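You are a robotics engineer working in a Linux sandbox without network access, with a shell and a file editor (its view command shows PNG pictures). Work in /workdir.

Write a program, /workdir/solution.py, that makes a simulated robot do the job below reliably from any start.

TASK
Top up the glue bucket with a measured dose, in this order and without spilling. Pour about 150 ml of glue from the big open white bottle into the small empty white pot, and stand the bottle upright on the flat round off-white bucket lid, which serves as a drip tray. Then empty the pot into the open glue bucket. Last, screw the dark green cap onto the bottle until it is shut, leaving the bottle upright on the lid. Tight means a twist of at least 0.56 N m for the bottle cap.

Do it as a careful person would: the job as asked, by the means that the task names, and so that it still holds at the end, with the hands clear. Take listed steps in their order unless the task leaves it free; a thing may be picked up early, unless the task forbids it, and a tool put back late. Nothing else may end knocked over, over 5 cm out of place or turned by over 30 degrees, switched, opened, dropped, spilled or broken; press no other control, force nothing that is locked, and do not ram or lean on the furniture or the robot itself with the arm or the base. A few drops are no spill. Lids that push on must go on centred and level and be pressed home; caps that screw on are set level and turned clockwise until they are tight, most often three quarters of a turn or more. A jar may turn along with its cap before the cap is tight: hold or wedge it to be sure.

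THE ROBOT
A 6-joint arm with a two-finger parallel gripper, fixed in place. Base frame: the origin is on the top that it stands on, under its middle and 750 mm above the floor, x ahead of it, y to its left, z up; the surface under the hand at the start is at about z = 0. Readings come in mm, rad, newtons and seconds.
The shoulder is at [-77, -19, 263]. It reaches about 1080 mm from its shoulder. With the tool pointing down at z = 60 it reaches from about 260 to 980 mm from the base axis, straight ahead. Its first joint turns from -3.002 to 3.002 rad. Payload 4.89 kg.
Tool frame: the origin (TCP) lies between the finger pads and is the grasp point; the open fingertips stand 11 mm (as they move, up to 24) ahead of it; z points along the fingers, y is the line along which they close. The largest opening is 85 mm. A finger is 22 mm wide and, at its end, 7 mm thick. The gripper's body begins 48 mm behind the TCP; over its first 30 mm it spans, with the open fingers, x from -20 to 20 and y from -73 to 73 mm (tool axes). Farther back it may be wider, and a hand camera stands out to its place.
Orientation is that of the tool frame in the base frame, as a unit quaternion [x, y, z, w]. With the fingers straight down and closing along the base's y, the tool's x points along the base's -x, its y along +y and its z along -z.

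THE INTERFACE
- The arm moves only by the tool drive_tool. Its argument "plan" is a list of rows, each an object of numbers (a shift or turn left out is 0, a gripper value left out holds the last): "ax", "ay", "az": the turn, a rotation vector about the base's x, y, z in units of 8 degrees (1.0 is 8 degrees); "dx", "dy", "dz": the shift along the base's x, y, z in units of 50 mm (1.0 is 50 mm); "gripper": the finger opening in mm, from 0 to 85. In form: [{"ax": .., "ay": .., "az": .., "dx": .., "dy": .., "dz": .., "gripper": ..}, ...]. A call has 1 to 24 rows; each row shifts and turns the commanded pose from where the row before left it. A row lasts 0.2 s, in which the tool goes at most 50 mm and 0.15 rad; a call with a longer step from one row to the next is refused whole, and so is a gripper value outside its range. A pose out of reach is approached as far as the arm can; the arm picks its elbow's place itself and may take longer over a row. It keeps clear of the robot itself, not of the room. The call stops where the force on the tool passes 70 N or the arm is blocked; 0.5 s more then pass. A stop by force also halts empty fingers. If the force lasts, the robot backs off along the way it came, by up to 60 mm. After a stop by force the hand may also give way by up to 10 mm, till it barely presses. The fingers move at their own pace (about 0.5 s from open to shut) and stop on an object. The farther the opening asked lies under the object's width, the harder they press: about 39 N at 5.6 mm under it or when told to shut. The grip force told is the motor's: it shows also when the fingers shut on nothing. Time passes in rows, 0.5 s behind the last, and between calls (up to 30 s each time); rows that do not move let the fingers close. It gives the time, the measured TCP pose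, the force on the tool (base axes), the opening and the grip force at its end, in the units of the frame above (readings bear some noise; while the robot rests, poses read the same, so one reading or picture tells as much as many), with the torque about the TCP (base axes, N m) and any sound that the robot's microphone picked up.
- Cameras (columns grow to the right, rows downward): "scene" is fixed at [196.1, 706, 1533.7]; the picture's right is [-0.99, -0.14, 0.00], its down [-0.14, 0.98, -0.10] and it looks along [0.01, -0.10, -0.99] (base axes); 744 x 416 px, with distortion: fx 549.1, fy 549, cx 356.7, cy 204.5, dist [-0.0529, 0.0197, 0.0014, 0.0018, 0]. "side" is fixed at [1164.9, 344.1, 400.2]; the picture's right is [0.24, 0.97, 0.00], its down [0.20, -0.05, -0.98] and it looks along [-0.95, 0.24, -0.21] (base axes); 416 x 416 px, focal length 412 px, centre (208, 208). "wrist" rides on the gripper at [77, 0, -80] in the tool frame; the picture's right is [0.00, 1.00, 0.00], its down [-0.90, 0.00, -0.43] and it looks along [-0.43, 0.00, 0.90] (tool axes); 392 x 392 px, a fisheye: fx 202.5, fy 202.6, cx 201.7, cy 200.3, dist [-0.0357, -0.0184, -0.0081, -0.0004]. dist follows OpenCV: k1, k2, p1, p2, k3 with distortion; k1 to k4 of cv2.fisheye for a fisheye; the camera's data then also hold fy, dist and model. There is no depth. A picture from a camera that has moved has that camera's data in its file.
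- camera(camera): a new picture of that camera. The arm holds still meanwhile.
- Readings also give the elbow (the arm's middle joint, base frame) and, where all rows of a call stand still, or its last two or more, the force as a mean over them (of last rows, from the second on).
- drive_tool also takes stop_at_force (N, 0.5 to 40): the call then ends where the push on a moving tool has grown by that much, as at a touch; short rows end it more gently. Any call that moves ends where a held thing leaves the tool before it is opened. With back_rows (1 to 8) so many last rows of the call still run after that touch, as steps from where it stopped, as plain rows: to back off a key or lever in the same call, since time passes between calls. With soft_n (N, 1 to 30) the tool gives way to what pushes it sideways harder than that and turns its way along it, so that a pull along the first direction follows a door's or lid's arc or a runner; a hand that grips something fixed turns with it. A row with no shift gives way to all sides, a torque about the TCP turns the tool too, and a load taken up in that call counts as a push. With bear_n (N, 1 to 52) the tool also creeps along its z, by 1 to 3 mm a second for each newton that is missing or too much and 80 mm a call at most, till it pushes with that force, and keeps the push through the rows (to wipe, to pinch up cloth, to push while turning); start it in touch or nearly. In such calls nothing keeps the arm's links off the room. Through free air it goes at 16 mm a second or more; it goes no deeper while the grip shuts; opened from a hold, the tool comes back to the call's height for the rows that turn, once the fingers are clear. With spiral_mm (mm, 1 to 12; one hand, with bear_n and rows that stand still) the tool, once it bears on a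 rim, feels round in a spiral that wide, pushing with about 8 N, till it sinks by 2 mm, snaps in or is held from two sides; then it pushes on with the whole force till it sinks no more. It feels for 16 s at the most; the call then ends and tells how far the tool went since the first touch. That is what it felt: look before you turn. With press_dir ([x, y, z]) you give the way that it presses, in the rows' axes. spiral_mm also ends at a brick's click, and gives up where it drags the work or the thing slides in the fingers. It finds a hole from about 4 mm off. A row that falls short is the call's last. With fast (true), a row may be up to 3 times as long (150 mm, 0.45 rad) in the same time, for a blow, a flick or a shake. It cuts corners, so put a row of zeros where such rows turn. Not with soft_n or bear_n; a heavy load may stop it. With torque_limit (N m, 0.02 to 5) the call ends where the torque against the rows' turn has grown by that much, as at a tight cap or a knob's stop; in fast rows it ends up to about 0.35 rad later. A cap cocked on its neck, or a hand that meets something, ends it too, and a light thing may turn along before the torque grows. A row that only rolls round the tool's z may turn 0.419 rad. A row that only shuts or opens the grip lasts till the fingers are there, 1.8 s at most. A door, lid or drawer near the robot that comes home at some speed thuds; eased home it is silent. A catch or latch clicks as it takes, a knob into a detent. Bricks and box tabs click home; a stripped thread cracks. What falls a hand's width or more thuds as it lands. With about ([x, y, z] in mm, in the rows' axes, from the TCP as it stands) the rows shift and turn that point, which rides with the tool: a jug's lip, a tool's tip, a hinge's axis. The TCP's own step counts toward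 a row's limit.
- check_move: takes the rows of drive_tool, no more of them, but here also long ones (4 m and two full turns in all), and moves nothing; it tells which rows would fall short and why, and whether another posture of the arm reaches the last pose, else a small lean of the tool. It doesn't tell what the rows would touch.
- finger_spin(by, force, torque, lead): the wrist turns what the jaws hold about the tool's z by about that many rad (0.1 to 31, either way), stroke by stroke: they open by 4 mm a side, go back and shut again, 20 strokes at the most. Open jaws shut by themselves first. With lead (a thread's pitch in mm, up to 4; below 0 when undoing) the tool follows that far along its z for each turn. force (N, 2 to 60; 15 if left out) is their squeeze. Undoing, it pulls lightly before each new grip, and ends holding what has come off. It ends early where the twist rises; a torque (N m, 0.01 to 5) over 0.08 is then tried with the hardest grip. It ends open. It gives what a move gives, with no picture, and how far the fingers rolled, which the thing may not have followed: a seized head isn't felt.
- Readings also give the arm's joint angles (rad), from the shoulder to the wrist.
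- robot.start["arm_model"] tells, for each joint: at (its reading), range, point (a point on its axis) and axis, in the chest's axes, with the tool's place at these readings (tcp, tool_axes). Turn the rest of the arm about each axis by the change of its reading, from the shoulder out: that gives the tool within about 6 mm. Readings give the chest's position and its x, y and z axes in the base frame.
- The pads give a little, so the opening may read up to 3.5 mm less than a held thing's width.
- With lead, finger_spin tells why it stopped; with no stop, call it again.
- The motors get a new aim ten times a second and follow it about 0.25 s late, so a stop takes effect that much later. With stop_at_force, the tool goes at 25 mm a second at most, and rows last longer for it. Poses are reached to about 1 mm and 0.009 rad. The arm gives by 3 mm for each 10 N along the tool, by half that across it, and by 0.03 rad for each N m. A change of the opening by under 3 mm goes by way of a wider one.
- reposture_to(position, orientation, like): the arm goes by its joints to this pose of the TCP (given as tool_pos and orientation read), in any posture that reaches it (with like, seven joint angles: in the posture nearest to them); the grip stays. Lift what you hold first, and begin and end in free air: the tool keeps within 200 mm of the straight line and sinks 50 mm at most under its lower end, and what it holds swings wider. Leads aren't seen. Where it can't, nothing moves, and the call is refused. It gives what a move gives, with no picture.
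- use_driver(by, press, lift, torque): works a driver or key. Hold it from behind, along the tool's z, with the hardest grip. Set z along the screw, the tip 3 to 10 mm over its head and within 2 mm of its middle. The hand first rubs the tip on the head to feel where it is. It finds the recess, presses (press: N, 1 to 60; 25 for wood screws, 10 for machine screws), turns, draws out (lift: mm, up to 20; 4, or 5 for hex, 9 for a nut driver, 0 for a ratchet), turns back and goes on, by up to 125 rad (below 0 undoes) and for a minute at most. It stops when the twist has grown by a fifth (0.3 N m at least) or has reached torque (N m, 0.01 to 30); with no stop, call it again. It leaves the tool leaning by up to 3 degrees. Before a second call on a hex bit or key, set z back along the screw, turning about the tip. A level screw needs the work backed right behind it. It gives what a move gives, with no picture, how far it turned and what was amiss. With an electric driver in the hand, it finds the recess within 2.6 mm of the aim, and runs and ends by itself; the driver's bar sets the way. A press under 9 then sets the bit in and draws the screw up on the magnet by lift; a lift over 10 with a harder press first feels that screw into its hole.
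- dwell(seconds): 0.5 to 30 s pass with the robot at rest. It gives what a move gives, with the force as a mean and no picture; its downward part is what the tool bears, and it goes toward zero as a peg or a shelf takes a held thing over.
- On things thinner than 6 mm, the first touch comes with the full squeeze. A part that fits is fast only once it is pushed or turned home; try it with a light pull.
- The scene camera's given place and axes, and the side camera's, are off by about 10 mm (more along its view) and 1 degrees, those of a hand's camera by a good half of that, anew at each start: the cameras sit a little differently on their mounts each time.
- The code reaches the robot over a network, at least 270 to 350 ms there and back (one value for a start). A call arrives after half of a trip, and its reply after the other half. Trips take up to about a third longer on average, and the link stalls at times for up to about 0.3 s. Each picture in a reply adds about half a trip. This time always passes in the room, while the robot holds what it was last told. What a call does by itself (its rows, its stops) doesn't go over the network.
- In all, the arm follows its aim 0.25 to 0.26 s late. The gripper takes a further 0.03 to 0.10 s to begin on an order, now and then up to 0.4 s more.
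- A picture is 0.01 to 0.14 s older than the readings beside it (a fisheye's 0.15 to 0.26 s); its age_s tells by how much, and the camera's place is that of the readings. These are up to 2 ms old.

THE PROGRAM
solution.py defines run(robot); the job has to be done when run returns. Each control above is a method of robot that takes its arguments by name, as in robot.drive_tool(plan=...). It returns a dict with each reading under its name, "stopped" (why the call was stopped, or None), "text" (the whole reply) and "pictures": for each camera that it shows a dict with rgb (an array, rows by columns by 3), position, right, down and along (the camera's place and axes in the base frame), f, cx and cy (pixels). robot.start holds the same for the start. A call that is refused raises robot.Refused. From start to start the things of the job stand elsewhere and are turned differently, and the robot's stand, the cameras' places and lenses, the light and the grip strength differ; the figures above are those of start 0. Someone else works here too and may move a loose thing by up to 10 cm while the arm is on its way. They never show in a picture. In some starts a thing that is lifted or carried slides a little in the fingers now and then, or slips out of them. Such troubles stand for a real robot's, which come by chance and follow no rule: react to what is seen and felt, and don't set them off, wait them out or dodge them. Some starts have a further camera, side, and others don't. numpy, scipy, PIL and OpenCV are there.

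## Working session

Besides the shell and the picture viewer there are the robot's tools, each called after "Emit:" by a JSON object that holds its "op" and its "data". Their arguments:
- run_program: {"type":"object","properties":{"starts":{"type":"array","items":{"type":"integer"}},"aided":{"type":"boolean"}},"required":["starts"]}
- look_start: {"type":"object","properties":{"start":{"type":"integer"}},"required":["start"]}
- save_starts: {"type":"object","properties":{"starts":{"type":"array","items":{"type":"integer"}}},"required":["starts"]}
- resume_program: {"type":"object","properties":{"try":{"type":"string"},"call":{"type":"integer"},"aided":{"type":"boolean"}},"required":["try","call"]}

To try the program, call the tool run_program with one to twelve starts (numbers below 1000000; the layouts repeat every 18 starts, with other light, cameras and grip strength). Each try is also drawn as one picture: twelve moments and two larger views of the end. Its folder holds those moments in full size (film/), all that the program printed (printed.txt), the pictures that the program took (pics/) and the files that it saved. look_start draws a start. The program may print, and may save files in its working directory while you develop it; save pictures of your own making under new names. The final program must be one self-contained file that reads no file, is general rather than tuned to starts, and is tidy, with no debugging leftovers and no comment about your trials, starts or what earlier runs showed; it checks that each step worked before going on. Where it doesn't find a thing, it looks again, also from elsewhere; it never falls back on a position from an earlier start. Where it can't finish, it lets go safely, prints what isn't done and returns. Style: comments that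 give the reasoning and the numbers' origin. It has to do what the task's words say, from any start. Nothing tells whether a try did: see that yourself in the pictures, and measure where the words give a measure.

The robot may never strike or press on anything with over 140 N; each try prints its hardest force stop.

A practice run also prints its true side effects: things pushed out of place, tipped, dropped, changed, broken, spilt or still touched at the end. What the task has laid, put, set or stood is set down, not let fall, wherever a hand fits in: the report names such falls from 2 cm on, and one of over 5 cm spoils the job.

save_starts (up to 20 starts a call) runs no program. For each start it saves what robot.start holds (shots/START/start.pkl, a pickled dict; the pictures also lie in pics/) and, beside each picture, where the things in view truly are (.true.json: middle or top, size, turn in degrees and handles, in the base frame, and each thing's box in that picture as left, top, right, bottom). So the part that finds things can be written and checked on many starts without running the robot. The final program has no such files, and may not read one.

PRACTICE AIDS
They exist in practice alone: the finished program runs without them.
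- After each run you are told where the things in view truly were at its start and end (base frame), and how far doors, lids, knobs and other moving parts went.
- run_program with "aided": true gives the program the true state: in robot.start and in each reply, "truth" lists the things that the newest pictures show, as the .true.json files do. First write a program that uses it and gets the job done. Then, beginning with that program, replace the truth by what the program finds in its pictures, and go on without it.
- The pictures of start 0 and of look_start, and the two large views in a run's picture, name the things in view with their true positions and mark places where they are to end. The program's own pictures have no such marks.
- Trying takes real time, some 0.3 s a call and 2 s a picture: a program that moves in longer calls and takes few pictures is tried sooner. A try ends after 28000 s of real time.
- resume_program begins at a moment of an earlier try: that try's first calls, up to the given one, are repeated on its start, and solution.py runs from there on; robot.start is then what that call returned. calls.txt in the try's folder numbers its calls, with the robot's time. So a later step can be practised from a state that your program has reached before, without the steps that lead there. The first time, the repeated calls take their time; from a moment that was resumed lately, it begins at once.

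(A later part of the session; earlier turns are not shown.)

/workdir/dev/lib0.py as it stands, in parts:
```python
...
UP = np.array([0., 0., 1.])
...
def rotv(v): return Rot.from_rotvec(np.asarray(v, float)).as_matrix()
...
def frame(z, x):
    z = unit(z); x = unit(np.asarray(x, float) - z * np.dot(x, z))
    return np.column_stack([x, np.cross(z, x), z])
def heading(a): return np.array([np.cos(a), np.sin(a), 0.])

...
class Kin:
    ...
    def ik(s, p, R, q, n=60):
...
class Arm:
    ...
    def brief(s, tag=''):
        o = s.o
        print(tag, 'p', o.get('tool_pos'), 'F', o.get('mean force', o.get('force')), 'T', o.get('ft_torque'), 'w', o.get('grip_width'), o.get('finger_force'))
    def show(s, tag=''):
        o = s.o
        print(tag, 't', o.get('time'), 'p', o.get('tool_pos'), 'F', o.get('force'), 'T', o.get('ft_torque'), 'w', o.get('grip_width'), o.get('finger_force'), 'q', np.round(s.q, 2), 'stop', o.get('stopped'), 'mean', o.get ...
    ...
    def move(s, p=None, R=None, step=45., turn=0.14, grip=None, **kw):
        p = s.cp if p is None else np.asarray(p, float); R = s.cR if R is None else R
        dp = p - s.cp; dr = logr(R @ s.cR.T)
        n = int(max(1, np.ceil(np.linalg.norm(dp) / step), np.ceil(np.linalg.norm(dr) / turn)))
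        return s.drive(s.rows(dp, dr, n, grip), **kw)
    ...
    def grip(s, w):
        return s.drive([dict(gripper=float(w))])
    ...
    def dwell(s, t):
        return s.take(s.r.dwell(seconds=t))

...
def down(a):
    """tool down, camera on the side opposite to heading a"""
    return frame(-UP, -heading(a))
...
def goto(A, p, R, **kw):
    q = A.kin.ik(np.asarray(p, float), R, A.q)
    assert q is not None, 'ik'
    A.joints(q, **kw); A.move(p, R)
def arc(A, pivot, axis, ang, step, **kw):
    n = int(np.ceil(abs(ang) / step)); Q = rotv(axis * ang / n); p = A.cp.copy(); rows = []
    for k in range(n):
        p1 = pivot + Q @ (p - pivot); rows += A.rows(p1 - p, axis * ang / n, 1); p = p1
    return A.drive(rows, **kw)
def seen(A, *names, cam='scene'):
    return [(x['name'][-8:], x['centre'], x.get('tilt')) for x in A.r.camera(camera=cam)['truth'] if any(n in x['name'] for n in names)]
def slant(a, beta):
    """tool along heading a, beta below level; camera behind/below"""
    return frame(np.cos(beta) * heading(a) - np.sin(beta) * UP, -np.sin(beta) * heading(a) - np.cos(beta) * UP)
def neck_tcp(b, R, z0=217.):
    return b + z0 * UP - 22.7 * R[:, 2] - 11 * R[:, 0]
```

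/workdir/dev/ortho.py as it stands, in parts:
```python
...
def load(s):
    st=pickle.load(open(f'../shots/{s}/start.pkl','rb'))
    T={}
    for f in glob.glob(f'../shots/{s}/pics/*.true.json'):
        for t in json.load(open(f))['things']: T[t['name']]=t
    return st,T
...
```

```bash
cd /workdir; ls; ls dev runs; cat dev/lib0.py
```

```text
dev
pics
runs
shots
solution.py
start0
zoom.py
dev:
e1.py
e10.py
e2.py
e3.py
e4.py
e5.py
e6.py
e7.py
e8.py
e9.py
lib0.py
mont.py
ortho.py
t.py
vol.py

runs:
002_start16
003_start16
004_start16
005_start16
006_start16
007_start16
008_start16
009_start2
010_start2
011_start2
012_start2
import pickle, time
import numpy as np, cv2
from scipy.spatial.transform import Rotation as Rot

UP = np.array([0., 0., 1.])
def unit(v):
    v = np.asarray(v, float); return v / np.linalg.norm(v)
def rotv(v): return Rot.from_rotvec(np.asarray(v, float)).as_matrix()
def logr(R): return Rot.from_matrix(R).as_rotvec()
def frame(z, x):
    z = unit(z); x = unit(np.asarray(x, float) - z * np.dot(x, z))
    return np.column_stack([x, np.cross(z, x), z])
def heading(a): return np.array([np.cos(a), np.sin(a), 0.])

DEV_MODEL = {'at': [0.31241, -0.07854, 0.0, 1.48702, 1.40848, 1.5708, 0.31224], 'range': [[-2.96706, 2.96706], [-1.65806, 1.95477], [0.0, 0.0], [0.03491, 2.86234], [-1.15192, 4.76475], [-2.96706, 2.96706], [-3.05433, 3.05433]], 'point': [[60.0, 0.0, 0.0], [17.6, 131.3, 0.0], [17.6, 131.3, 0.0], [26.1, -3.6, 423.7], [394.2, 115.3, 487.1], [355.2, 236.1, 487.1], [450.4, 266.9, 387.1]], 'axis': [[0.0, 0.0, 1.0], [-0.3073, 0.9516, 0.0], [0.0, 0.0, 0.0], [-0.3073, 0.9516, 0.0], [0.3073, -0.9516, 0.0], [-0.9516, -0.3073, -0.0001], [0.0001, 0.0001, -1.0]], 'slides': [False, False, False, False, False, False, False], 'tcp': [450.4, 266.9, 245.1], 'tool_axes':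 [[-1.0, -0.0001, -0.0001], [-0.0001, 1.0, 0.0001], [0.0001, 0.0001, -1.0]]}
class Kin:
    def __init__(s, start):
        m = start.get('arm_model', DEV_MODEL); c = np.array(start['chest position'])
        s.idx = [i for i, r in enumerate(m['range']) if r[1] > r[0]]
        s.at = np.array(m['at'])[s.idx]; s.rng = np.array(m['range'])[s.idx]
        s.pt = np.array(m['point'])[s.idx] + c
        s.ax = np.array([unit(m['axis'][i]) for i in s.idx])
        s.tcp = np.array(m['tcp']) + c
        s.R0 = Rot.from_matrix(np.array(m['tool_axes']).T).as_matrix()
    def fk(s, q):
        R = np.eye(3); t = np.zeros(3); P = []; A = []
        for p, a, d in zip(s.pt, s.ax, q - s.at):
            P.append(R @ p + t); A.append(R @ a)
            Q = cv2.Rodrigues(a * d)[0]
            t = R @ (p - Q @ p) + t; R = R @ Q
        return R @ s.tcp + t, R @ s.R0, np.array(P), np.array(A)
    def ik(s, p, R, q, n=60):
        q = np.array(q, float)
        for _ in range(n):
            p1, R1, P, A = s.fk(q)
            e = np.r_[(p - p1) / 300, cv2.Rodrigues(R @ R1.T)[0].ravel()]
            if np.abs(e).max() < 2e-4: return q
            J = np.vstack([np.cross(A, p1 - P).T / 300, A.T])
            d = J.T @ np.linalg.solve(J @ J.T + 1e-4 * np.eye(6), e)
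            q += d * min(1, 0.4 / np.abs(d).max())
        return None

class Arm:
    def __init__(s, robot):
        s.r = robot; s.kin = Kin(robot.start); s.n = 0; s.log = []
        s.take(robot.start); s.sync()
    def sync(s):
        s.cp, s.cR = s.p.copy(), s.R.copy()
    def take(s, o):
        s.o = o
        if 'tool_pos' in o:
            s.p = np.array(o['tool_pos'], float); s.R = Rot.from_quat(o['orientation']).as_matrix()
            s.q = np.array(o['joint angles'])[s.kin.idx]
        return o
    def where(s, name='refill'):
        t = s.r.dwell(seconds=0.5).get('truth') or []
        t = [x for x in t if name in x['name']] or [x for x in s.r.camera(camera='side')['truth'] if name in x['name']] or [x for x in s.r.camera(camera='scene')['truth'] if name in x['name']]
        return [(x['centre'], x.get('tilt')) for x in t]
    def brief(s, tag=''):
        o = s.o
        print(tag, 'p', o.get('tool_pos'), 'F', o.get('mean force', o.get('force')), 'T', o.get('ft_torque'), 'w', o.get('grip_width'), o.get('finger_force'))
    def show(s, tag=''):
        o = s.o
        print(tag, 't', o.get('time'), 'p', o.get('tool_pos'), 'F', o.get('force'), 'T', o.get('ft_torque'), 'w', o.get('grip_width'), o.get('finger_force'), 'q', np.round(s.q, 2), 'stop', o.get('stopped'), 'mean', o.get('mean force'), 'err', np.round(s.p - s.cp, 1), np.round(np.degrees(logr(s.R @ s.cR.T)), 1))
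    def rows(s, dp, dr, n, grip=None):
        a = np.asarray(dr) / n / np.radians(8); d = np.asarray(dp) / n / 50
        r = dict(ax=a[0], ay=a[1], az=a[2], dx=d[0], dy=d[1], dz=d[2])
        r = {k: float(v) for k, v in r.items()}
        if grip is not None: r['gripper'] = float(grip)
        return [dict(r) for _ in range(n)]
    def drive(s, rows, **kw):
        for i in range(0, len(rows), 24):
            s.take(s.r.drive_tool(plan=rows[i:i + 24], **kw))
            for r in rows[i:i + 24]:
                s.cp = s.cp + 50 * np.array([r.get(k, 0) for k in ('dx', 'dy', 'dz')])
                s.cR = rotv(np.radians(8) * np.array([r.get(k, 0) for k in ('ax', 'ay', 'az')])) @ s.cR
            if s.o['stopped']: print('STOP', s.o['stopped']); s.sync(); break
        return s.o
    def move(s, p=None, R=None, step=45., turn=0.14, grip=None, **kw):
        p = s.cp if p is None else np.asarray(p, float); R = s.cR if R is None else R
        dp = p - s.cp; dr = logr(R @ s.cR.T)
        n = int(max(1, np.ceil(np.linalg.norm(dp) / step), np.ceil(np.linalg.norm(dr) / turn)))
        return s.drive(s.rows(dp, dr, n, grip), **kw)
    def joints(s, q, **kw):
        """straight line in joint space, as rows"""
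        q0 = s.q; n = 1
        while True:
            T = [s.kin.fk(q0 + (q - q0) * k / n)[:2] for k in range(n + 1)]
            st = [(b[0] - a[0], logr(b[1] @ a[1].T)) for a, b in zip(T, T[1:])]
            m = max(max(np.linalg.norm(d) / 48, np.linalg.norm(r) / 0.145) for d, r in st)
            if m <= 1: break
            n = int(np.ceil(n * m))
        return s.drive([s.rows(d, r, 1)[0] for d, r in st], **kw)
    def repose(s, p, R, q):
        like = np.zeros(7); like[s.kin.idx] = q
        s.take(s.r.reposture_to(position=[float(x) for x in p], orientation=Rot.from_matrix(R).as_quat().tolist(), like=like.tolist())); s.sync()
    def grip(s, w):
        return s.drive([dict(gripper=float(w))])
    def pic(s, cam, name=None):
        o = s.r.camera(camera=cam)
        p = o['pictures'][cam]
        if name:
            pickle.dump(dict(p, tool_p=s.p, tool_R=s.R, truth=o.get('truth')), open(name + '.pkl', 'wb'))
        return p
    def dwell(s, t):
        return s.take(s.r.dwell(seconds=t))

def truth(o):
    t = o['truth']
    if isinstance(t, dict): t = t.get('things', t)
    return {x['name']: np.array(x['centre']) for x in t}

def rays(pic, uv):
    uv = np.asarray(uv, float).reshape(-1, 1, 2)
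    K = np.array([[pic['f'], 0, pic['cx']], [0, pic.get('fy', pic['f']), pic['cy']], [0, 0, 1.]])
    if pic.get('model') == 'fisheye': n = cv2.fisheye.undistortPoints(uv, K, np.array(pic['dist'], float))
    else: n = cv2.undistortPoints(uv, K, np.array(pic.get('dist', np.zeros(5)), float))
    n = n.reshape(-1, 2)
    return n[:, :1] * pic['right'] + n[:, 1:] * pic['down'] + pic['along']
def on_plane(pic, uv, z):
    d = rays(pic, uv); c = np.array(pic['position'])
    return c + d * ((z - c[2]) / d[:, 2])[:, None]
def project(pic, P):
    P = np.asarray(P, float).reshape(-1, 3) - pic['position']
    x, y, z = P @ pic['right'], P @ pic['down'], P @ pic['along']
    k = pic.get('dist', np.zeros(5))
    if pic.get('model') == 'fisheye':
        r = np.hypot(x, y) + 1e-9; t = np.arctan2(r, z); t2 = t * t
        g = t * (1 + t2 * (k[0] + t2 * (k[1] + t2 * (k[2] + t2 * k[3])))) / r
        x, y = x * g, y * g
    else:
        x, y = x / z, y / z; r2 = x * x + y * y
        g = 1 + r2 * (k[0] + r2 * (k[1] + r2 * k[4]))
        x, y = x * g + 2 * k[2] * x * y + k[3] * (r2 + 2 * x * x), y * g + k[2] * (r2 + 2 * y * y) + 2 * k[3] * x * y
    return np.column_stack([pic['f'] * x + pic['cx'], pic.get('fy', pic['f']) * y + pic['cy']])

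def tip(w): return np.sqrt(57.15 ** 2 - (w / 2 - 5.5) ** 2) - 32.7
def down(a):
    """tool down, camera on the side opposite to heading a"""
    return frame(-UP, -heading(a))
def azim(p): return np.arctan2(p[1], p[0] - 60)
def goto(A, p, R, **kw):
    q = A.kin.ik(np.asarray(p, float), R, A.q)
    assert q is not None, 'ik'
    A.joints(q, **kw); A.move(p, R)
def arc(A, pivot, axis, ang, step, **kw):
    n = int(np.ceil(abs(ang) / step)); Q = rotv(axis * ang / n); p = A.cp.copy(); rows = []
    for k in range(n):
        p1 = pivot + Q @ (p - pivot); rows += A.rows(p1 - p, axis * ang / n, 1); p = p1
    return A.drive(rows, **kw)
def seen(A, *names, cam='scene'):
    return [(x['name'][-8:], x['centre'], x.get('tilt')) for x in A.r.camera(camera=cam)['truth'] if any(n in x['name'] for n in names)]
def slant(a, beta):
    """tool along heading a, beta below level; camera behind/below"""
    return frame(np.cos(beta) * heading(a) - np.sin(beta) * UP, -np.sin(beta) * heading(a) - np.cos(beta) * UP)
def neck_tcp(b, R, z0=217.):
    return b + z0 * UP - 22.7 * R[:, 2] - 11 * R[:, 0]
```

```bash
cd /workdir; cat dev/e10.py; cat dev/vol.py; cat dev/mont.py; cat dev/ortho.py; cat runs/012_start2/calls.txt | cut -c1-200
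```

```text
def run(robot):
    A = Arm(robot)
    T = truth(robot.start)
    b = T['glue refill bottle'] * [1, 1, 0]; pot = T['glue pot'] * [1, 1, 0]
    goto(A, [600, 300, 450], down(0.6)); A.move([620, 280, 200], down(1.0))
    print([x for x in robot.camera(camera='wrist')['truth'] if 'strip' in x['name'] or 'ply' in x['name'] or (x['centre'][2] < 70 and 'pad' in x['name'])])
    A.move([650, 400, 300], down(1.0))
    blk = np.array([620, 262, 0.]); a = np.radians(78); u = heading(a)
    dest = blk + u * (233 - 30 + 53)
    def pinch(c, h):
        z = -np.cos(0.1) * UP + np.sin(0.1) * heading(h)
        R = frame(z, heading(h + np.pi / 2)); return c - 53.5 * heading(h) + 88 * UP, R
    g, R = pinch(pot, azim(pot))
    goto(A, g - 100 * R[:, 2], R); A.move(g - 40 * R[:, 2], grip=36); A.move(g, step=15); A.grip(0); A.brief('pot')
    A.move(g + 45 * UP, step=10); A.dwell(5); A.brief('weigh pot'); print([x for x in robot.camera(camera='wrist')['truth'] if 'pot' in x['name']])
    g, R = pinch(dest, azim(dest))
    A.move(g + 45 * UP, R, step=30); A.move(g - 8 * UP, step=2, stop_at_force=3); A.brief('pot down'); print(g)
    A.grip(36); A.move(g - 100 * R[:, 2]); print(dest, seen(A, 'pot', cam='wrist'))
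    A.move([500, 550, 400], down(1.), grip=85)
    be = np.radians(60); R = slant(azim(b), be); g = neck_tcp(b, R)
    goto(A, g + 80 * UP - 100 * heading(azim(b)), R); A.move(g - 50 * R[:, 2]); A.move(g, step=15); A.grip(0); A.brief('neck')
    A.move(g + 40 * UP, step=8); A.dwell(5); A.brief('weigh')
    R2 = slant(a, be); stand = blk - 48 * u
    A.move(neck_tcp(np.array([500, 470, 0.]), R2) + 40 * UP, R2, step=20, turn=0.08); A.move(A.cp + 40 * UP, step=15); A.move(neck_tcp(stand + 60 * u, R2) + 80 * UP, step=20); A.move(neck_tcp(stand, R2) + 80 * UP, step=20); A.dwell(2); A.show('over')
    A.move(neck_tcp(stand, R2) + 50 * UP, step=2, stop_at_force=8); A.dwell(1); A.brief('down'); print(seen(A, 'refill', 'ply', 'pot', cam='wrist'))
    print(neck_tcp(stand, R2))
import numpy as np
# inner profile guess
z=np.arange(2.5,238,1.); r=np.interp(z,[0,162,213,238],[48.5,48.5,18.5,18])
def vol(th):
    th=np.radians(th); h=238*np.cos(th)-18*np.sin(th)
    d=np.clip((h-z*np.cos(th))/np.sin(th)/r,-1,1)
    a=r*r*(np.arcsin(d)+d*np.sqrt(1-d*d)+np.pi/2)
    return a.sum()/1000,(a*z).sum()/a.sum()
for t in range(60,92,2): print(t,np.round(vol(t)))
import sys
from PIL import Image
out=sys.argv[1]; sc=float(sys.argv[2]); cols=int(sys.argv[3])
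ims=[Image.open(f).convert('RGB') for f in sys.argv[4:]]
ims=[i.resize((int(i.width*sc),int(i.height*sc)),Image.BICUBIC) for i in ims]
w=max(i.width for i in ims);h=max(i.height for i in ims)
M=Image.new('RGB',(w*cols,h*((len(ims)+cols-1)//cols)))
for k,i in enumerate(ims): M.paste(i,((k%cols)*w,(k//cols)*h))
M.save(out)
exec(open('lib0.py').read())
import json,glob
from PIL import Image
def load(s):
    st=pickle.load(open(f'../shots/{s}/start.pkl','rb'))
    T={}
    for f in glob.glob(f'../shots/{s}/pics/*.true.json'):
        for t in json.load(open(f))['things']: T[t['name']]=t
    return st,T
def ortho(pic,z,x0,x1,y0,y1,res):
    X,Y=np.meshgrid(np.arange(x0,x1,res),np.arange(y1,y0,-res))
    uv=project(pic,np.c_[X.ravel(),Y.ravel(),np.full(X.size,z)]).reshape(*X.shape,2).astype(np.float32)
    return cv2.remap(pic['rgb'],uv[...,0],uv[...,1],cv2.INTER_LINEAR)
if __name__=='__main__':
    out=[]
    for s,(x0,y0) in ((2,(-400,-200)),(1,(-100,-800))):
        st,T=load(s); res=1.6
        im=ortho(st['pictures']['scene'],60,x0,x0+1400,y0,y0+1300,res)
        for x in range(x0,x0+1400,100):
            for y in range(y0,y0+1300,100):
                cv2.circle(im,(int((x-x0)/res),int((y0+1300-y)/res)),2,(0,0,255),-1)
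                if x%200==0 and y%200==0: cv2.putText(im,f'{x},{y}',(int((x-x0)/res)+3,int((y0+1300-y)/res)),0,0.35,(0,0,255))
        cv2.circle(im,(int((60-x0)/res),int((y0+1300)/res)),8,(255,0,0),2)
        out.append(im)
    Image.fromarray(np.hstack(out)).save('../pics/z.png')
1 1.9 s drive_tool
2 2.9 s drive_tool
3 5.0 s drive_tool
4 5.4 s camera
5 7.1 s drive_tool
6 10.9 s drive_tool
7 12.6 s drive_tool
8 14.3 s drive_tool
9 15.8 s drive_tool
10 17.0 s drive_tool
11 18.8 s drive_tool
12 24.6 s dwell
13 24.9 s camera
14 28.9 s drive_tool
15 34.5 s drive_tool
16 35.9 s drive_tool
17 37.1 s drive_tool
18 38.5 s drive_tool
19 38.9 s camera
20 42.6 s drive_tool
21 45.4 s drive_tool
22 46.5 s drive_tool
23 47.7 s drive_tool
24 49.3 s drive_tool
25 51.2 s drive_tool
26 53.0 s drive_tool
27 58.8 s dwell
28 64.4 s drive_tool
29 66.1 s drive_tool
30 67.6 s drive_tool
31 70.9 s drive_tool
32 72.5 s drive_tool
33 75.3 s dwell
34 77.4 s drive_tool
35 79.2 s dwell
36 79.5 s camera
```

View /workdir/start0/pics/000_scene.png

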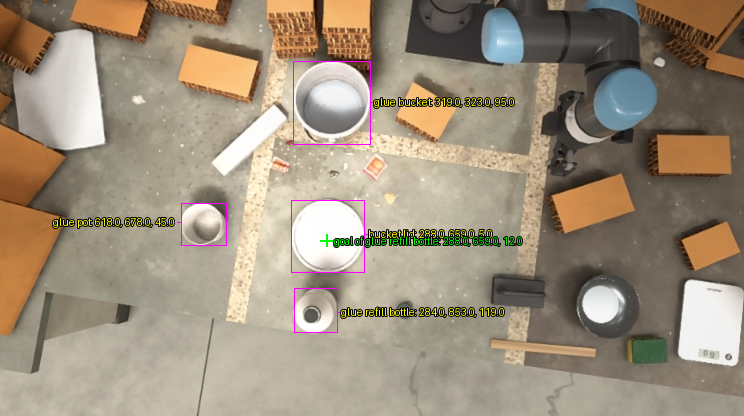

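View /workdir/start0/pics/000_side.png

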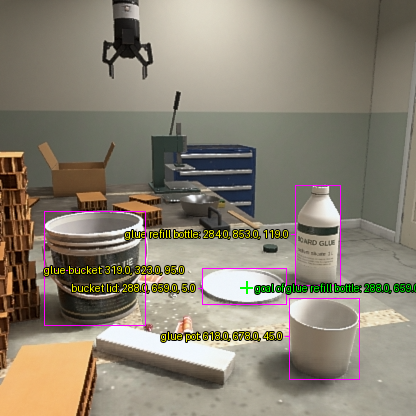

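```bash
cd /workdir; ls runs/012_start2 runs/012_start2/film; cat runs/012_start2/printed.txt | cut -c1-600; cat shots/0/pics/*scene*.true.json | python3 -c "
import json,sys
for t in json.load(sys.stdin)['things']: print({k:v for k,v in t.items() if k!='box'})"
```

```text
runs/012_start2:
calls.txt
film
film.png
pics
printed.txt
solution.py

runs/012_start2/film:
00_0s.png
01_5s.png
02_11s.png
03_25s.png
04_35s.png
05_43s.png
06_48s.png
07_53s.png
08_59s.png
09_71s.png
10_77s.png
11_80s.png
[{'name': 'honeycomb pad', 'centre': [606.0, 252.0, 45.0], 'size': [203.0, 106.0, 30.0], 'yaw': 174.0, 'tilt': 0, 'foot_top_z': [30.0, 60.0]}, {'name': 'honeycomb pad', 'centre': [606.0, 254.0, 15.0], 'size': [203.0, 106.0, 30.0], 'yaw': 173.0, 'tilt': 0, 'foot_top_z': [0.0, 30.0]}, {'name': 'foam strip', 'centre': [494.0, 426.0, 14.0], 'corners': [[442.0, 317.0, 20.0], [588.0, 504.0, 20.0], [547.0, 536.0, 18.0], [401.0, 349.0, 18.0]], 'top_z': 28.0}, {'name': 'two-ply block', 'centre': [722.0, 44.0, 90.0], 'size': [203.0, 106.0, 60.0], 'yaw': 175.0, 'tilt': 0, 'foot_top_z': [60.0, 120.0]}, {'
pot p [370.4, 780.3, 87.8] F [-0.14, -0.21, 0.88] T [0.09, -0.04, 0.03] w 5.3 41.3
weigh pot p [370.2, 780.2, 132.7] F [-0.01, -0.05, -0.26] T [-0.03, 0.01, -0.03] w 5.3 41.6
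[{'name': 'glue pot', 'centre': [390.0, 828.0, 90.0], 'size': [110.0, 107.0, 90.0], 'yaw': -63.0, 'tilt': 1, 'foot_top_z': [44.0, 136.0]}]
STOP stopped in row 14: the held thing left the tool; the commanded pose is now the measured one
pot down p [630.9, 479.4, 78.7] F [0.5, 0.3, 0.7] T [0.01, -0.03, -0.01] w 0.1 35.5
[632.17117992 478.1012438   88.        ]
[673.22539285 512.40578579   0.        ] [('glue pot', [590.0, 634.0, 45.0], 0)]
neck p [134.7, 878.8, 242.9] F [1.55, -0.35, 1.77] T [-0.03, -0.03, 0.01] w 37.9 43.7
weigh p [135.1, 879.0, 281.4] F [0.09, -0.02, -11.46] T [-0.03, 0.02, -0.01] w 37.9 43.3
over t 75.3 p [608.6, 214.9, 320.9] F [-0.1, 0.8, -10.6] T [0.01, -0.04, -0.01] w 36.9 39.2 q [-0.07  0.14  1.86  2.08  1.05 -1.41] stop None mean [-0.13, -0.04, -11.31] err [-1.   1.6 -1.3] [ 0.2 -0.2 -0.1]
STOP stopped in row 6: the force on the tool changed by as much as was asked; the commanded pose now lies on the row's line, as far along as the tool got
down p [609.2, 214.5, 314.9] F [-0.09, -0.15, -10.01] T [-0.05, 0.0, 0.0] w 36.9 39.9
[('l bottle', [609.0, 216.0, 179.0], 0), ('glue pot', [590.0, 634.0, 45.0], 0), ('ly block', [708.0, -41.0, 210.0], 0), ('ly block', [722.0, 44.0, 90.0], 0)]
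[609.64106602 213.26504728 242.15877667]
{'name': 'glue refill bottle', 'centre': [284.0, 853.0, 119.0], 'size': [100.0, 100.0, 238.0], 'yaw': 54.0, 'tilt': 0, 'foot_top_z': [0.0, 238.0]}
{'name': 'glue pot', 'centre': [618.0, 678.0, 45.0], 'size': [110.0, 107.0, 90.0], 'yaw': -1.0, 'tilt': 0, 'foot_top_z': [0.0, 90.0]}
{'name': 'bucket lid', 'centre': [288.0, 659.0, 5.0], 'size': [202.0, 202.0, 9.0], 'yaw': -175.0, 'tilt': 0, 'foot_top_z': [0.0, 9.0]}
{'name': 'glue bucket', 'centre': [319.0, 323.0, 95.0], 'size': [185.0, 182.0, 190.0], 'yaw': -172.0, 'tilt': 0, 'foot_top_z': [0.0, 190.0]}
```

```bash
cd /workdir/dev; cat > e11.py <<'EOF'
def run(robot):
    A = Arm(robot)
    a = np.radians(78); u = heading(a)
    def pinch(c, h):
        z = -np.cos(0.1) * UP + np.sin(0.1) * heading(h)
        R = frame(z, heading(h + np.pi / 2)); return c - 53.5 * heading(h) + 88 * UP, R
    A.move(A.cp - 3 * UP, step=1); A.dwell(1); A.brief('lower'); A.grip(85)
    A.move(A.cp - 60 * A.cR[:, 2]); A.move(A.cp + 60 * UP)
    b = np.array([x for x in robot.camera(camera='wrist')['truth'] if 'refill' in x['name']][0]['centre']) * [1, 1, 0] + 60 * UP
    print(b)
    goto(A, [600, 500, 400], down(1.))
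    pot = np.array([590, 634, 0.])
    dest = b * [1, 1, 0] + u * (48 + 233 - 30 + 53)
    g, R = pinch(pot, 1.9)
    goto(A, g - 200 * R[:, 2], R); A.move(g - 40 * R[:, 2], grip=36); A.move(g, step=15); A.grip(0); A.brief('pot')
    A.move(g + 10 * UP, step=10); A.dwell(5); A.brief('weigh pot')
    g, R = pinch(dest, 1.9)
    A.move(g + 10 * UP, R, step=30); A.move(g - 8 * UP, step=2, stop_at_force=3); A.brief('pot down'); print(g)
    A.grip(36); A.move(g - 100 * R[:, 2]); print(dest, seen(A, 'pot', cam='wrist'))
    A.move(A.cp + 250 * UP, grip=85)
    be = np.radians(40); R = slant(a, be); g = neck_tcp(b, R)
    goto(A, g + 80 * UP - 50 * u, R); A.move(g - 40 * R[:, 2]); A.move(g, step=15); A.grip(0); A.show('neck')
    piv = b + 48 * u; ax = np.cross(UP, u); th = 0
    for t in (5, 15, 30, 45, 60, 70):
        arc(A, piv, ax, np.radians(t - th), np.radians(1.5)); th = t; A.dwell(1); A.show(str(t)); print(seen(A, 'refill', 'glue pot', cam='side'))
    print(A.o['text'])
EOF
cat lib0.py e11.py > ../solution.py
cat > t.py <<'EOF'
exec(open('lib0.py').read())
st=pickle.load(open('../shots/2/start.pkl','rb')); K=Kin(st)
a=np.radians(78);u=heading(a);b=np.array([609,216,60.]);piv=b+48*u;ax=np.cross(UP,u)
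for be in (20,30,40,50):
    R=slant(a,np.radians(be));g=neck_tcp(b,R);q=np.array([-0.07,0.14,1.86,2.08,1.05,-1.41])
    for t in range(0,91,15):
        Q=rotv(ax*np.radians(t)); q1=K.ik(piv+Q@(g-piv),Q@R,q)
        print(be,t,None if q1 is None else np.round(q1,2))
        if q1 is not None:q=q1
EOF
python3 t.py
```

```text
20 0 [-0.32  0.24  2.09  2.03  0.37 -1.88]
20 15 [-0.13  0.23  2.01  2.35  0.62 -1.44]
20 30 [ 0.07  0.29  1.85  2.36  0.9  -1.22]
20 45 [ 0.25  0.41  1.64  2.25  1.18 -1.07]
20 60 [ 0.39  0.58  1.41  2.08  1.43 -0.96]
20 75 [ 0.51  0.78  1.14  1.86  1.64 -0.85]
20 90 [ 0.58  1.03  0.82  1.59  1.81 -0.75]
30 0 [-0.28  0.2   2.07  2.15  0.53 -1.7 ]
30 15 [-0.07  0.21  1.94  2.29  0.79 -1.38]
30 30 [ 0.13  0.3   1.76  2.24  1.08 -1.18]
30 45 [ 0.31  0.45  1.53  2.11  1.34 -1.04]
30 60 [ 0.45  0.64  1.26  1.91  1.57 -0.91]
30 75 [ 0.55  0.88  0.95  1.65  1.76 -0.8 ]
30 90 [ 0.62  1.17  0.54  1.31  1.92 -0.67]
40 0 [-0.22  0.17  2.02  2.17  0.7  -1.58]
40 15 [-0.    0.21  1.86  2.21  0.97 -1.32]
40 30 [ 0.2   0.33  1.65  2.12  1.25 -1.14]
40 45 [ 0.37  0.5   1.4   1.95  1.5  -0.99]
40 60 [ 0.49  0.72  1.11  1.72  1.7  -0.86]
40 75 [ 0.59  1.    0.74  1.41  1.87 -0.73]
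40 90 None
50 0 [-0.15  0.15  1.96  2.16  0.87 -1.49]
50 15 [ 0.07  0.23  1.77  2.13  1.15 -1.26]
50 30 [ 0.27  0.37  1.54  2.    1.42 -1.09]
50 45 [ 0.42  0.57  1.27  1.79  1.64 -0.94]
50 60 [ 0.54  0.83  0.93  1.51  1.82 -0.79]
50 75 [ 0.62  1.17  0.44  1.13  1.97 -0.65]
50 90 None
```

```bash
cd /workdir/dev; sed -i 's/be = np.radians(40)/be = np.radians(37)/' e11.py; cat lib0.py e11.py > ../solution.py
```

```text
(no output)
```

Emit:
{"op": "resume_program", "data": {"try": "012_start2", "call": 36, "aided": true}}

```text
start 2: the program ran to its end; ended at 154 s after 44 calls; force stops 0; side effects: glue bottle tipped; spilled 325 ml or g; pad work was pushed out of place; something was spilt; picture: runs/013_start2/film.png
truly, at the start (base frame, mm): glue refill bottle middle [137.0, 880.0, 119.0], turned 99.0 degrees; glue pot middle [390.0, 830.0, 45.0], turned -63.0 degrees; bucket lid middle [280.0, 620.0, 5.0], turned -180.0 degrees; glue bucket middle [269.0, 323.0, 95.0], turned -172.0 degrees; honeycomb pad middle [399.0, 75.0, 314.0], turned -80.0 degrees; honeycomb pad middle [261.0, 93.0, 314.0], turned -83.0 degrees; honeycomb pad middle [404.0, 77.0, 284.0], turned -80.0 degrees; honeycomb pad middle [262.0, 96.0, 284.0], turned -84.0 degrees; honeycomb pad middle [405.0, 77.0, 254.0], turned -80.0 degrees; honeycomb pad middle [260.0, 93.0, 254.0], turned -82.0 degrees; honeycomb pad middle [403.0, 73.0, 224.0], turned -79.0 degrees; honeycomb pad middle [257.0, 94.0, 224.0], turned -83.0 degrees; honeycomb pad middle [408.0, 69.0, 194.0], turned -80.0 degrees; honeycomb pad middle [256.0, 96.0, 194.0], turned -83.0 degrees; honeycomb pad middle [405.0, 75.0, 164.0], turned -80.0 degrees; honeycomb pad middle [457.0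, -111.0, 344.0], turned -81.0 degrees
truly, at the end (base frame, mm): glue refill bottle middle [546.0, 0.0, 49.0], turned 168.0 degrees; glue pot middle [673.0, 511.0, 45.0], turned -99.0 degrees; bucket lid middle [280.0, 620.0, 5.0], turned -180.0 degrees; glue bucket middle [269.0, 323.0, 95.0], turned -172.0 degrees; foam strip middle [494.0, 426.0, 14.0]; honeycomb pad middle [606.0, 267.0, 15.0], turned 174.0 degrees; empty sachet middle [402.0, 482.0, 5.0], its own corners [[380.0, 501.0, 0.0], [372.0, 476.0, 1.0], [421.0, 458.0, 4.0], [431.0, 492.0, 0.0]], 76% lying open; honeycomb pad middle [596.0, 183.0, 34.0], turned 174.0 degrees; wrapper scrap middle [385.0, 414.0, 3.0], turned 180.0 degrees; bucket handle middle [322.0, 330.0, 94.0], turned to -135.0 degrees (shut -135.0, open 135.0)
truly, parts that move: bucket handle turns from -135 (shut) to 135 (open) degrees: -135 at the start, -135 to -135 on the way, -135 at the end
, 0.01] w 5.1 41.9
[689.50114584 462.72981593  88.        ]
[672.20515401 513.35687062   0.        ] [('glue pot', [673.0, 511.0, 45.0], 0)]
neck t 125.3 p [605.8, 204.3, 299.6] F [-0.4, -1.4, 0.1] T [0.02, 0.03, -0.02] w 38.1 43.4 q [-0.24  0.17  2.04  2.17  0.64 -1.62] stop None mean [0.5, -0.2, 0.33] err [-0.8 -0.4  0.2] [0.1 0.  0.1]
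5 t 128.8 p [610.4, 225.5, 303.0] F [-0.6, -1.5, -3.8] T [0.01, -0.01, 0.0] w 38.1 43.1 q [-0.17  0.18  1.99  2.22  0.73 -1.51] stop None mean [-0.13, -0.77, -3.76] err [-0.6  0.1 -0.7] [-0.  0.  0.]
[('l bottle', [611.0, 228.0, 181.0], 5), ('glue pot', [673.0, 511.0, 45.0], 0)]
STOP stopped in row 7: the held thing left the tool; the commanded pose is now the measured one
15 t 133.8 p [620.3, 267.7, 306.4] F [-0.5, -0.6, 0.0] T [-0.01, 0.01, 0.03] w 0.1 32.0 q [-0.02  0.21  1.89  2.24  0.92 -1.34] stop None mean [0.08, 0.04, -0.07] err [ 0.   0.  -0.1] [0. 0. 0.]
[('l bottle', [546.0, 0.0, 49.0], 90), ('glue pot', [673.0, 511.0, 45.0], 0)]
30 t 138.9 p [633.4, 329.5, 296.1] F [0.8, 0.9, -0.6] T [-0.04, -0.01, 0.01] w 0.1 33.1 q [ 0.18  0.32  1.68  2.15  1.2  -1.16] stop None mean [-0.05, 0.19, 0.24] err [-0.1 -0.4 -0.7] [0.1 0.3 0.1]
[('l bottle', [546.0, 0.0, 49.0], 90), ('glue pot', [673.0, 511.0, 45.0], 0)]
45 t 143.9 p [645.8, 387.9, 270.3] F [-0.9, 0.2, -0.4] T [0.03, 0.0, 0.05] w 0.1 32.2 q [ 0.35  0.48  1.44  2.    1.45 -1.01] stop None mean [-0.11, -0.1, 0.15] err [ 0.   0.3 -0.7] [-0.1  0.  -0.3]
[('l bottle', [546.0, 0.0, 49.0], 90), ('glue pot', [673.0, 511.0, 45.0], 0)]
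60 t 149.0 p [655.7, 436.9, 230.0] F [-0.1, -0.6, 0.0] T [-0.01, 0.04, 0.0] w 0.1 32.7 q [ 0.48  0.7   1.16  1.78  1.66 -0.88] stop None mean [0.09, 0.06, -0.14] err [-0.5  0.1 -0.8] [ 0.1 -0.1 -0.2]
[('l bottle', [546.0, 0.0, 49.0], 90), ('glue pot', [673.0, 511.0, 45.0], 0)]
70 t 153.6 p [661.0, 463.5, 196.5] F [0.7, 0.4, -1.0] T [-0.04, -0.03, -0.02] w 0.1 32.3 q [ 0.55  0.87  0.93  1.59  1.78 -0.79] stop None mean [-0.25, 0.1, 0.02] err [-0.8  0.3 -0.9] [-0.1  0.1 -0.2]
[('l bottle', [546.0, 0.0, 49.0], 90), ('glue pot', [673.0, 511.0, 45.0], 0)]
time: 153.6
tool_pos: [661.0, 463.5, 196.5]
orientation: [-0.623, 0.768, -0.092, -0.116]
force: [0.7, 0.4, -1.0]
mean force: [-0.25, 0.1, 0.02]
ft_torque: [-0.04, -0.03, -0.02]
grip_width: 0.1
finger_force: 32.3
joint angles: [0.548, 0.867, 0.0, 0.932, 1.59, 1.784, -0.792]
elbow: [333.2, 173.2, 538.3]
chest position: [0.0, 0.0, 263.0]
chest axes: [[1.0, 0.0, 0.0], [0.0, 1.0, 0.0], [0.0, 0.0, 1.0]]
```

View /workdir/runs/013_start2/film.png

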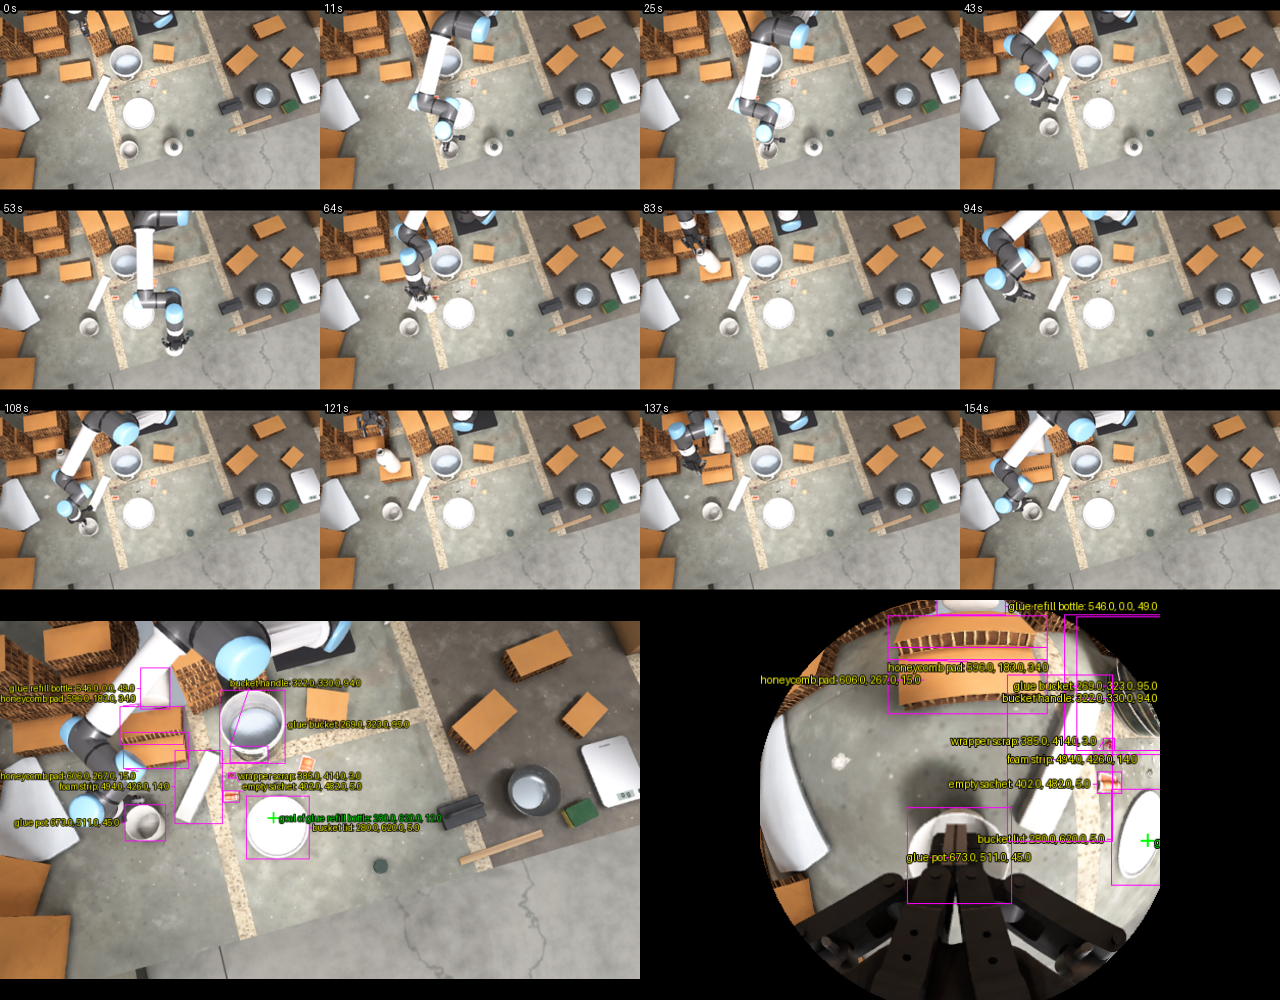

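```bash
cd /workdir; head -c 2500 runs/013_start2/printed.txt; tail -n 25 runs/013_start2/calls.txt; ls runs/013_start2/pics
```

```text
lower p [609.0, 214.1, 314.4] F [-0.05, -0.15, -0.36] T [0.03, -0.02, 0.04] w 36.7 39.1
[609. 216.  60.]
pot p [607.2, 583.7, 87.8] F [-0.32, 0.1, 0.81] T [0.08, 0.05, 0.01] w 5.1 41.5
weigh pot p [607.6, 584.1, 97.5] F [0.09, 0.07, -0.3] T [-0.02, 0.01, 0.03] w 5.1 41.2
STOP stopped in row 6: the force on the tool changed by as much as was asked; the commanded pose now lies on the row's line, as far along as the tool got
pot down p [689.8, 462.9, 88.5] F [0.0, 0.0, 0.6] T [0.02, 0.01, 0.01] w 5.1 41.9
[689.50114584 462.72981593  88.        ]
[672.20515401 513.35687062   0.        ] [('glue pot', [673.0, 511.0, 45.0], 0)]
neck t 125.3 p [605.8, 204.3, 299.6] F [-0.4, -1.4, 0.1] T [0.02, 0.03, -0.02] w 38.1 43.4 q [-0.24  0.17  2.04  2.17  0.64 -1.62] stop None mean [0.5, -0.2, 0.33] err [-0.8 -0.4  0.2] [0.1 0.  0.1]
5 t 128.8 p [610.4, 225.5, 303.0] F [-0.6, -1.5, -3.8] T [0.01, -0.01, 0.0] w 38.1 43.1 q [-0.17  0.18  1.99  2.22  0.73 -1.51] stop None mean [-0.13, -0.77, -3.76] err [-0.6  0.1 -0.7] [-0.  0.  0.]
[('l bottle', [611.0, 228.0, 181.0], 5), ('glue pot', [673.0, 511.0, 45.0], 0)]
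STOP stopped in row 7: the held thing left the tool; the commanded pose is now the measured one
15 t 133.8 p [620.3, 267.7, 306.4] F [-0.5, -0.6, 0.0] T [-0.01, 0.01, 0.03] w 0.1 32.0 q [-0.02  0.21  1.89  2.24  0.92 -1.34] stop None mean [0.08, 0.04, -0.07] err [ 0.   0.  -0.1] [0. 0. 0.]
[('l bottle', [546.0, 0.0, 49.0], 90), ('glue pot', [673.0, 511.0, 45.0], 0)]
30 t 138.9 p [633.4, 329.5, 296.1] F [0.8, 0.9, -0.6] T [-0.04, -0.01, 0.01] w 0.1 33.1 q [ 0.18  0.32  1.68  2.15  1.2  -1.16] stop None mean [-0.05, 0.19, 0.24] err [-0.1 -0.4 -0.7] [0.1 0.3 0.1]
[('l bottle', [546.0, 0.0, 49.0], 90), ('glue pot', [673.0, 511.0, 45.0], 0)]
45 t 143.9 p [645.8, 387.9, 270.3] F [-0.9, 0.2, -0.4] T [0.03, 0.0, 0.05] w 0.1 32.2 q [ 0.35  0.48  1.44  2.    1.45 -1.01] stop None mean [-0.11, -0.1, 0.15] err [ 0.   0.3 -0.7] [-0.1  0.  -0.3]
[('l bottle', [546.0, 0.0, 49.0], 90), ('glue pot', [673.0, 511.0, 45.0], 0)]
60 t 149.0 p [655.7, 436.9, 230.0] F [-0.1, -0.6, 0.0] T [-0.01, 0.04, 0.0] w 0.1 32.7 q [ 0.48  0.7   1.16  1.78  1.66 -0.88] stop None mean [0.09, 0.06, -0.14] err [-0.5  0.1 -0.8] [ 0.1 -0.1 -0.2]
[('l bottle', [546.0, 0.0, 49.0], 90), ('glue pot', [673.0, 511.0, 45.0], 0)]
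70 t 153.6 p [661.0, 463.5, 196.5] F [0.7, 0.4, -1.0] T [-0.04, -0.03, -0.02] w 0.1 32.3 q [ 0.55  0.87  0.93  1.59  1.78 -0.79] stop None mean [-0.25, 0.1, 0.02] err [-0.8  0.3 -0.9] [-0.1  56 114.4 s camera
57 116.5 s drive_tool
58 119.8 s drive_tool
59 120.9 s drive_tool
60 122.1 s drive_tool
61 123.5 s drive_tool
62 125.3 s drive_tool
63 126.9 s drive_tool
64 128.8 s dwell
65 129.2 s camera
66 132.1 s drive_tool
67 133.8 s dwell
68 134.2 s camera
69 137.1 s drive_tool
70 138.9 s dwell
71 139.2 s camera
72 142.1 s drive_tool
73 143.9 s dwell
74 144.3 s camera
75 147.2 s drive_tool
76 149.0 s dwell
77 149.4 s camera
78 151.8 s drive_tool
79 153.6 s dwell
80 153.9 s camera
049_wrist.json
049_wrist.png
057_wrist.json
057_wrist.png
075_wrist.json
075_wrist.png
086_side.json
086_side.png
089_side.json
089_side.png
093_side.json
093_side.png
096_side.json
096_side.png
100_side.json
100_side.png
103_side.json
103_side.png
```

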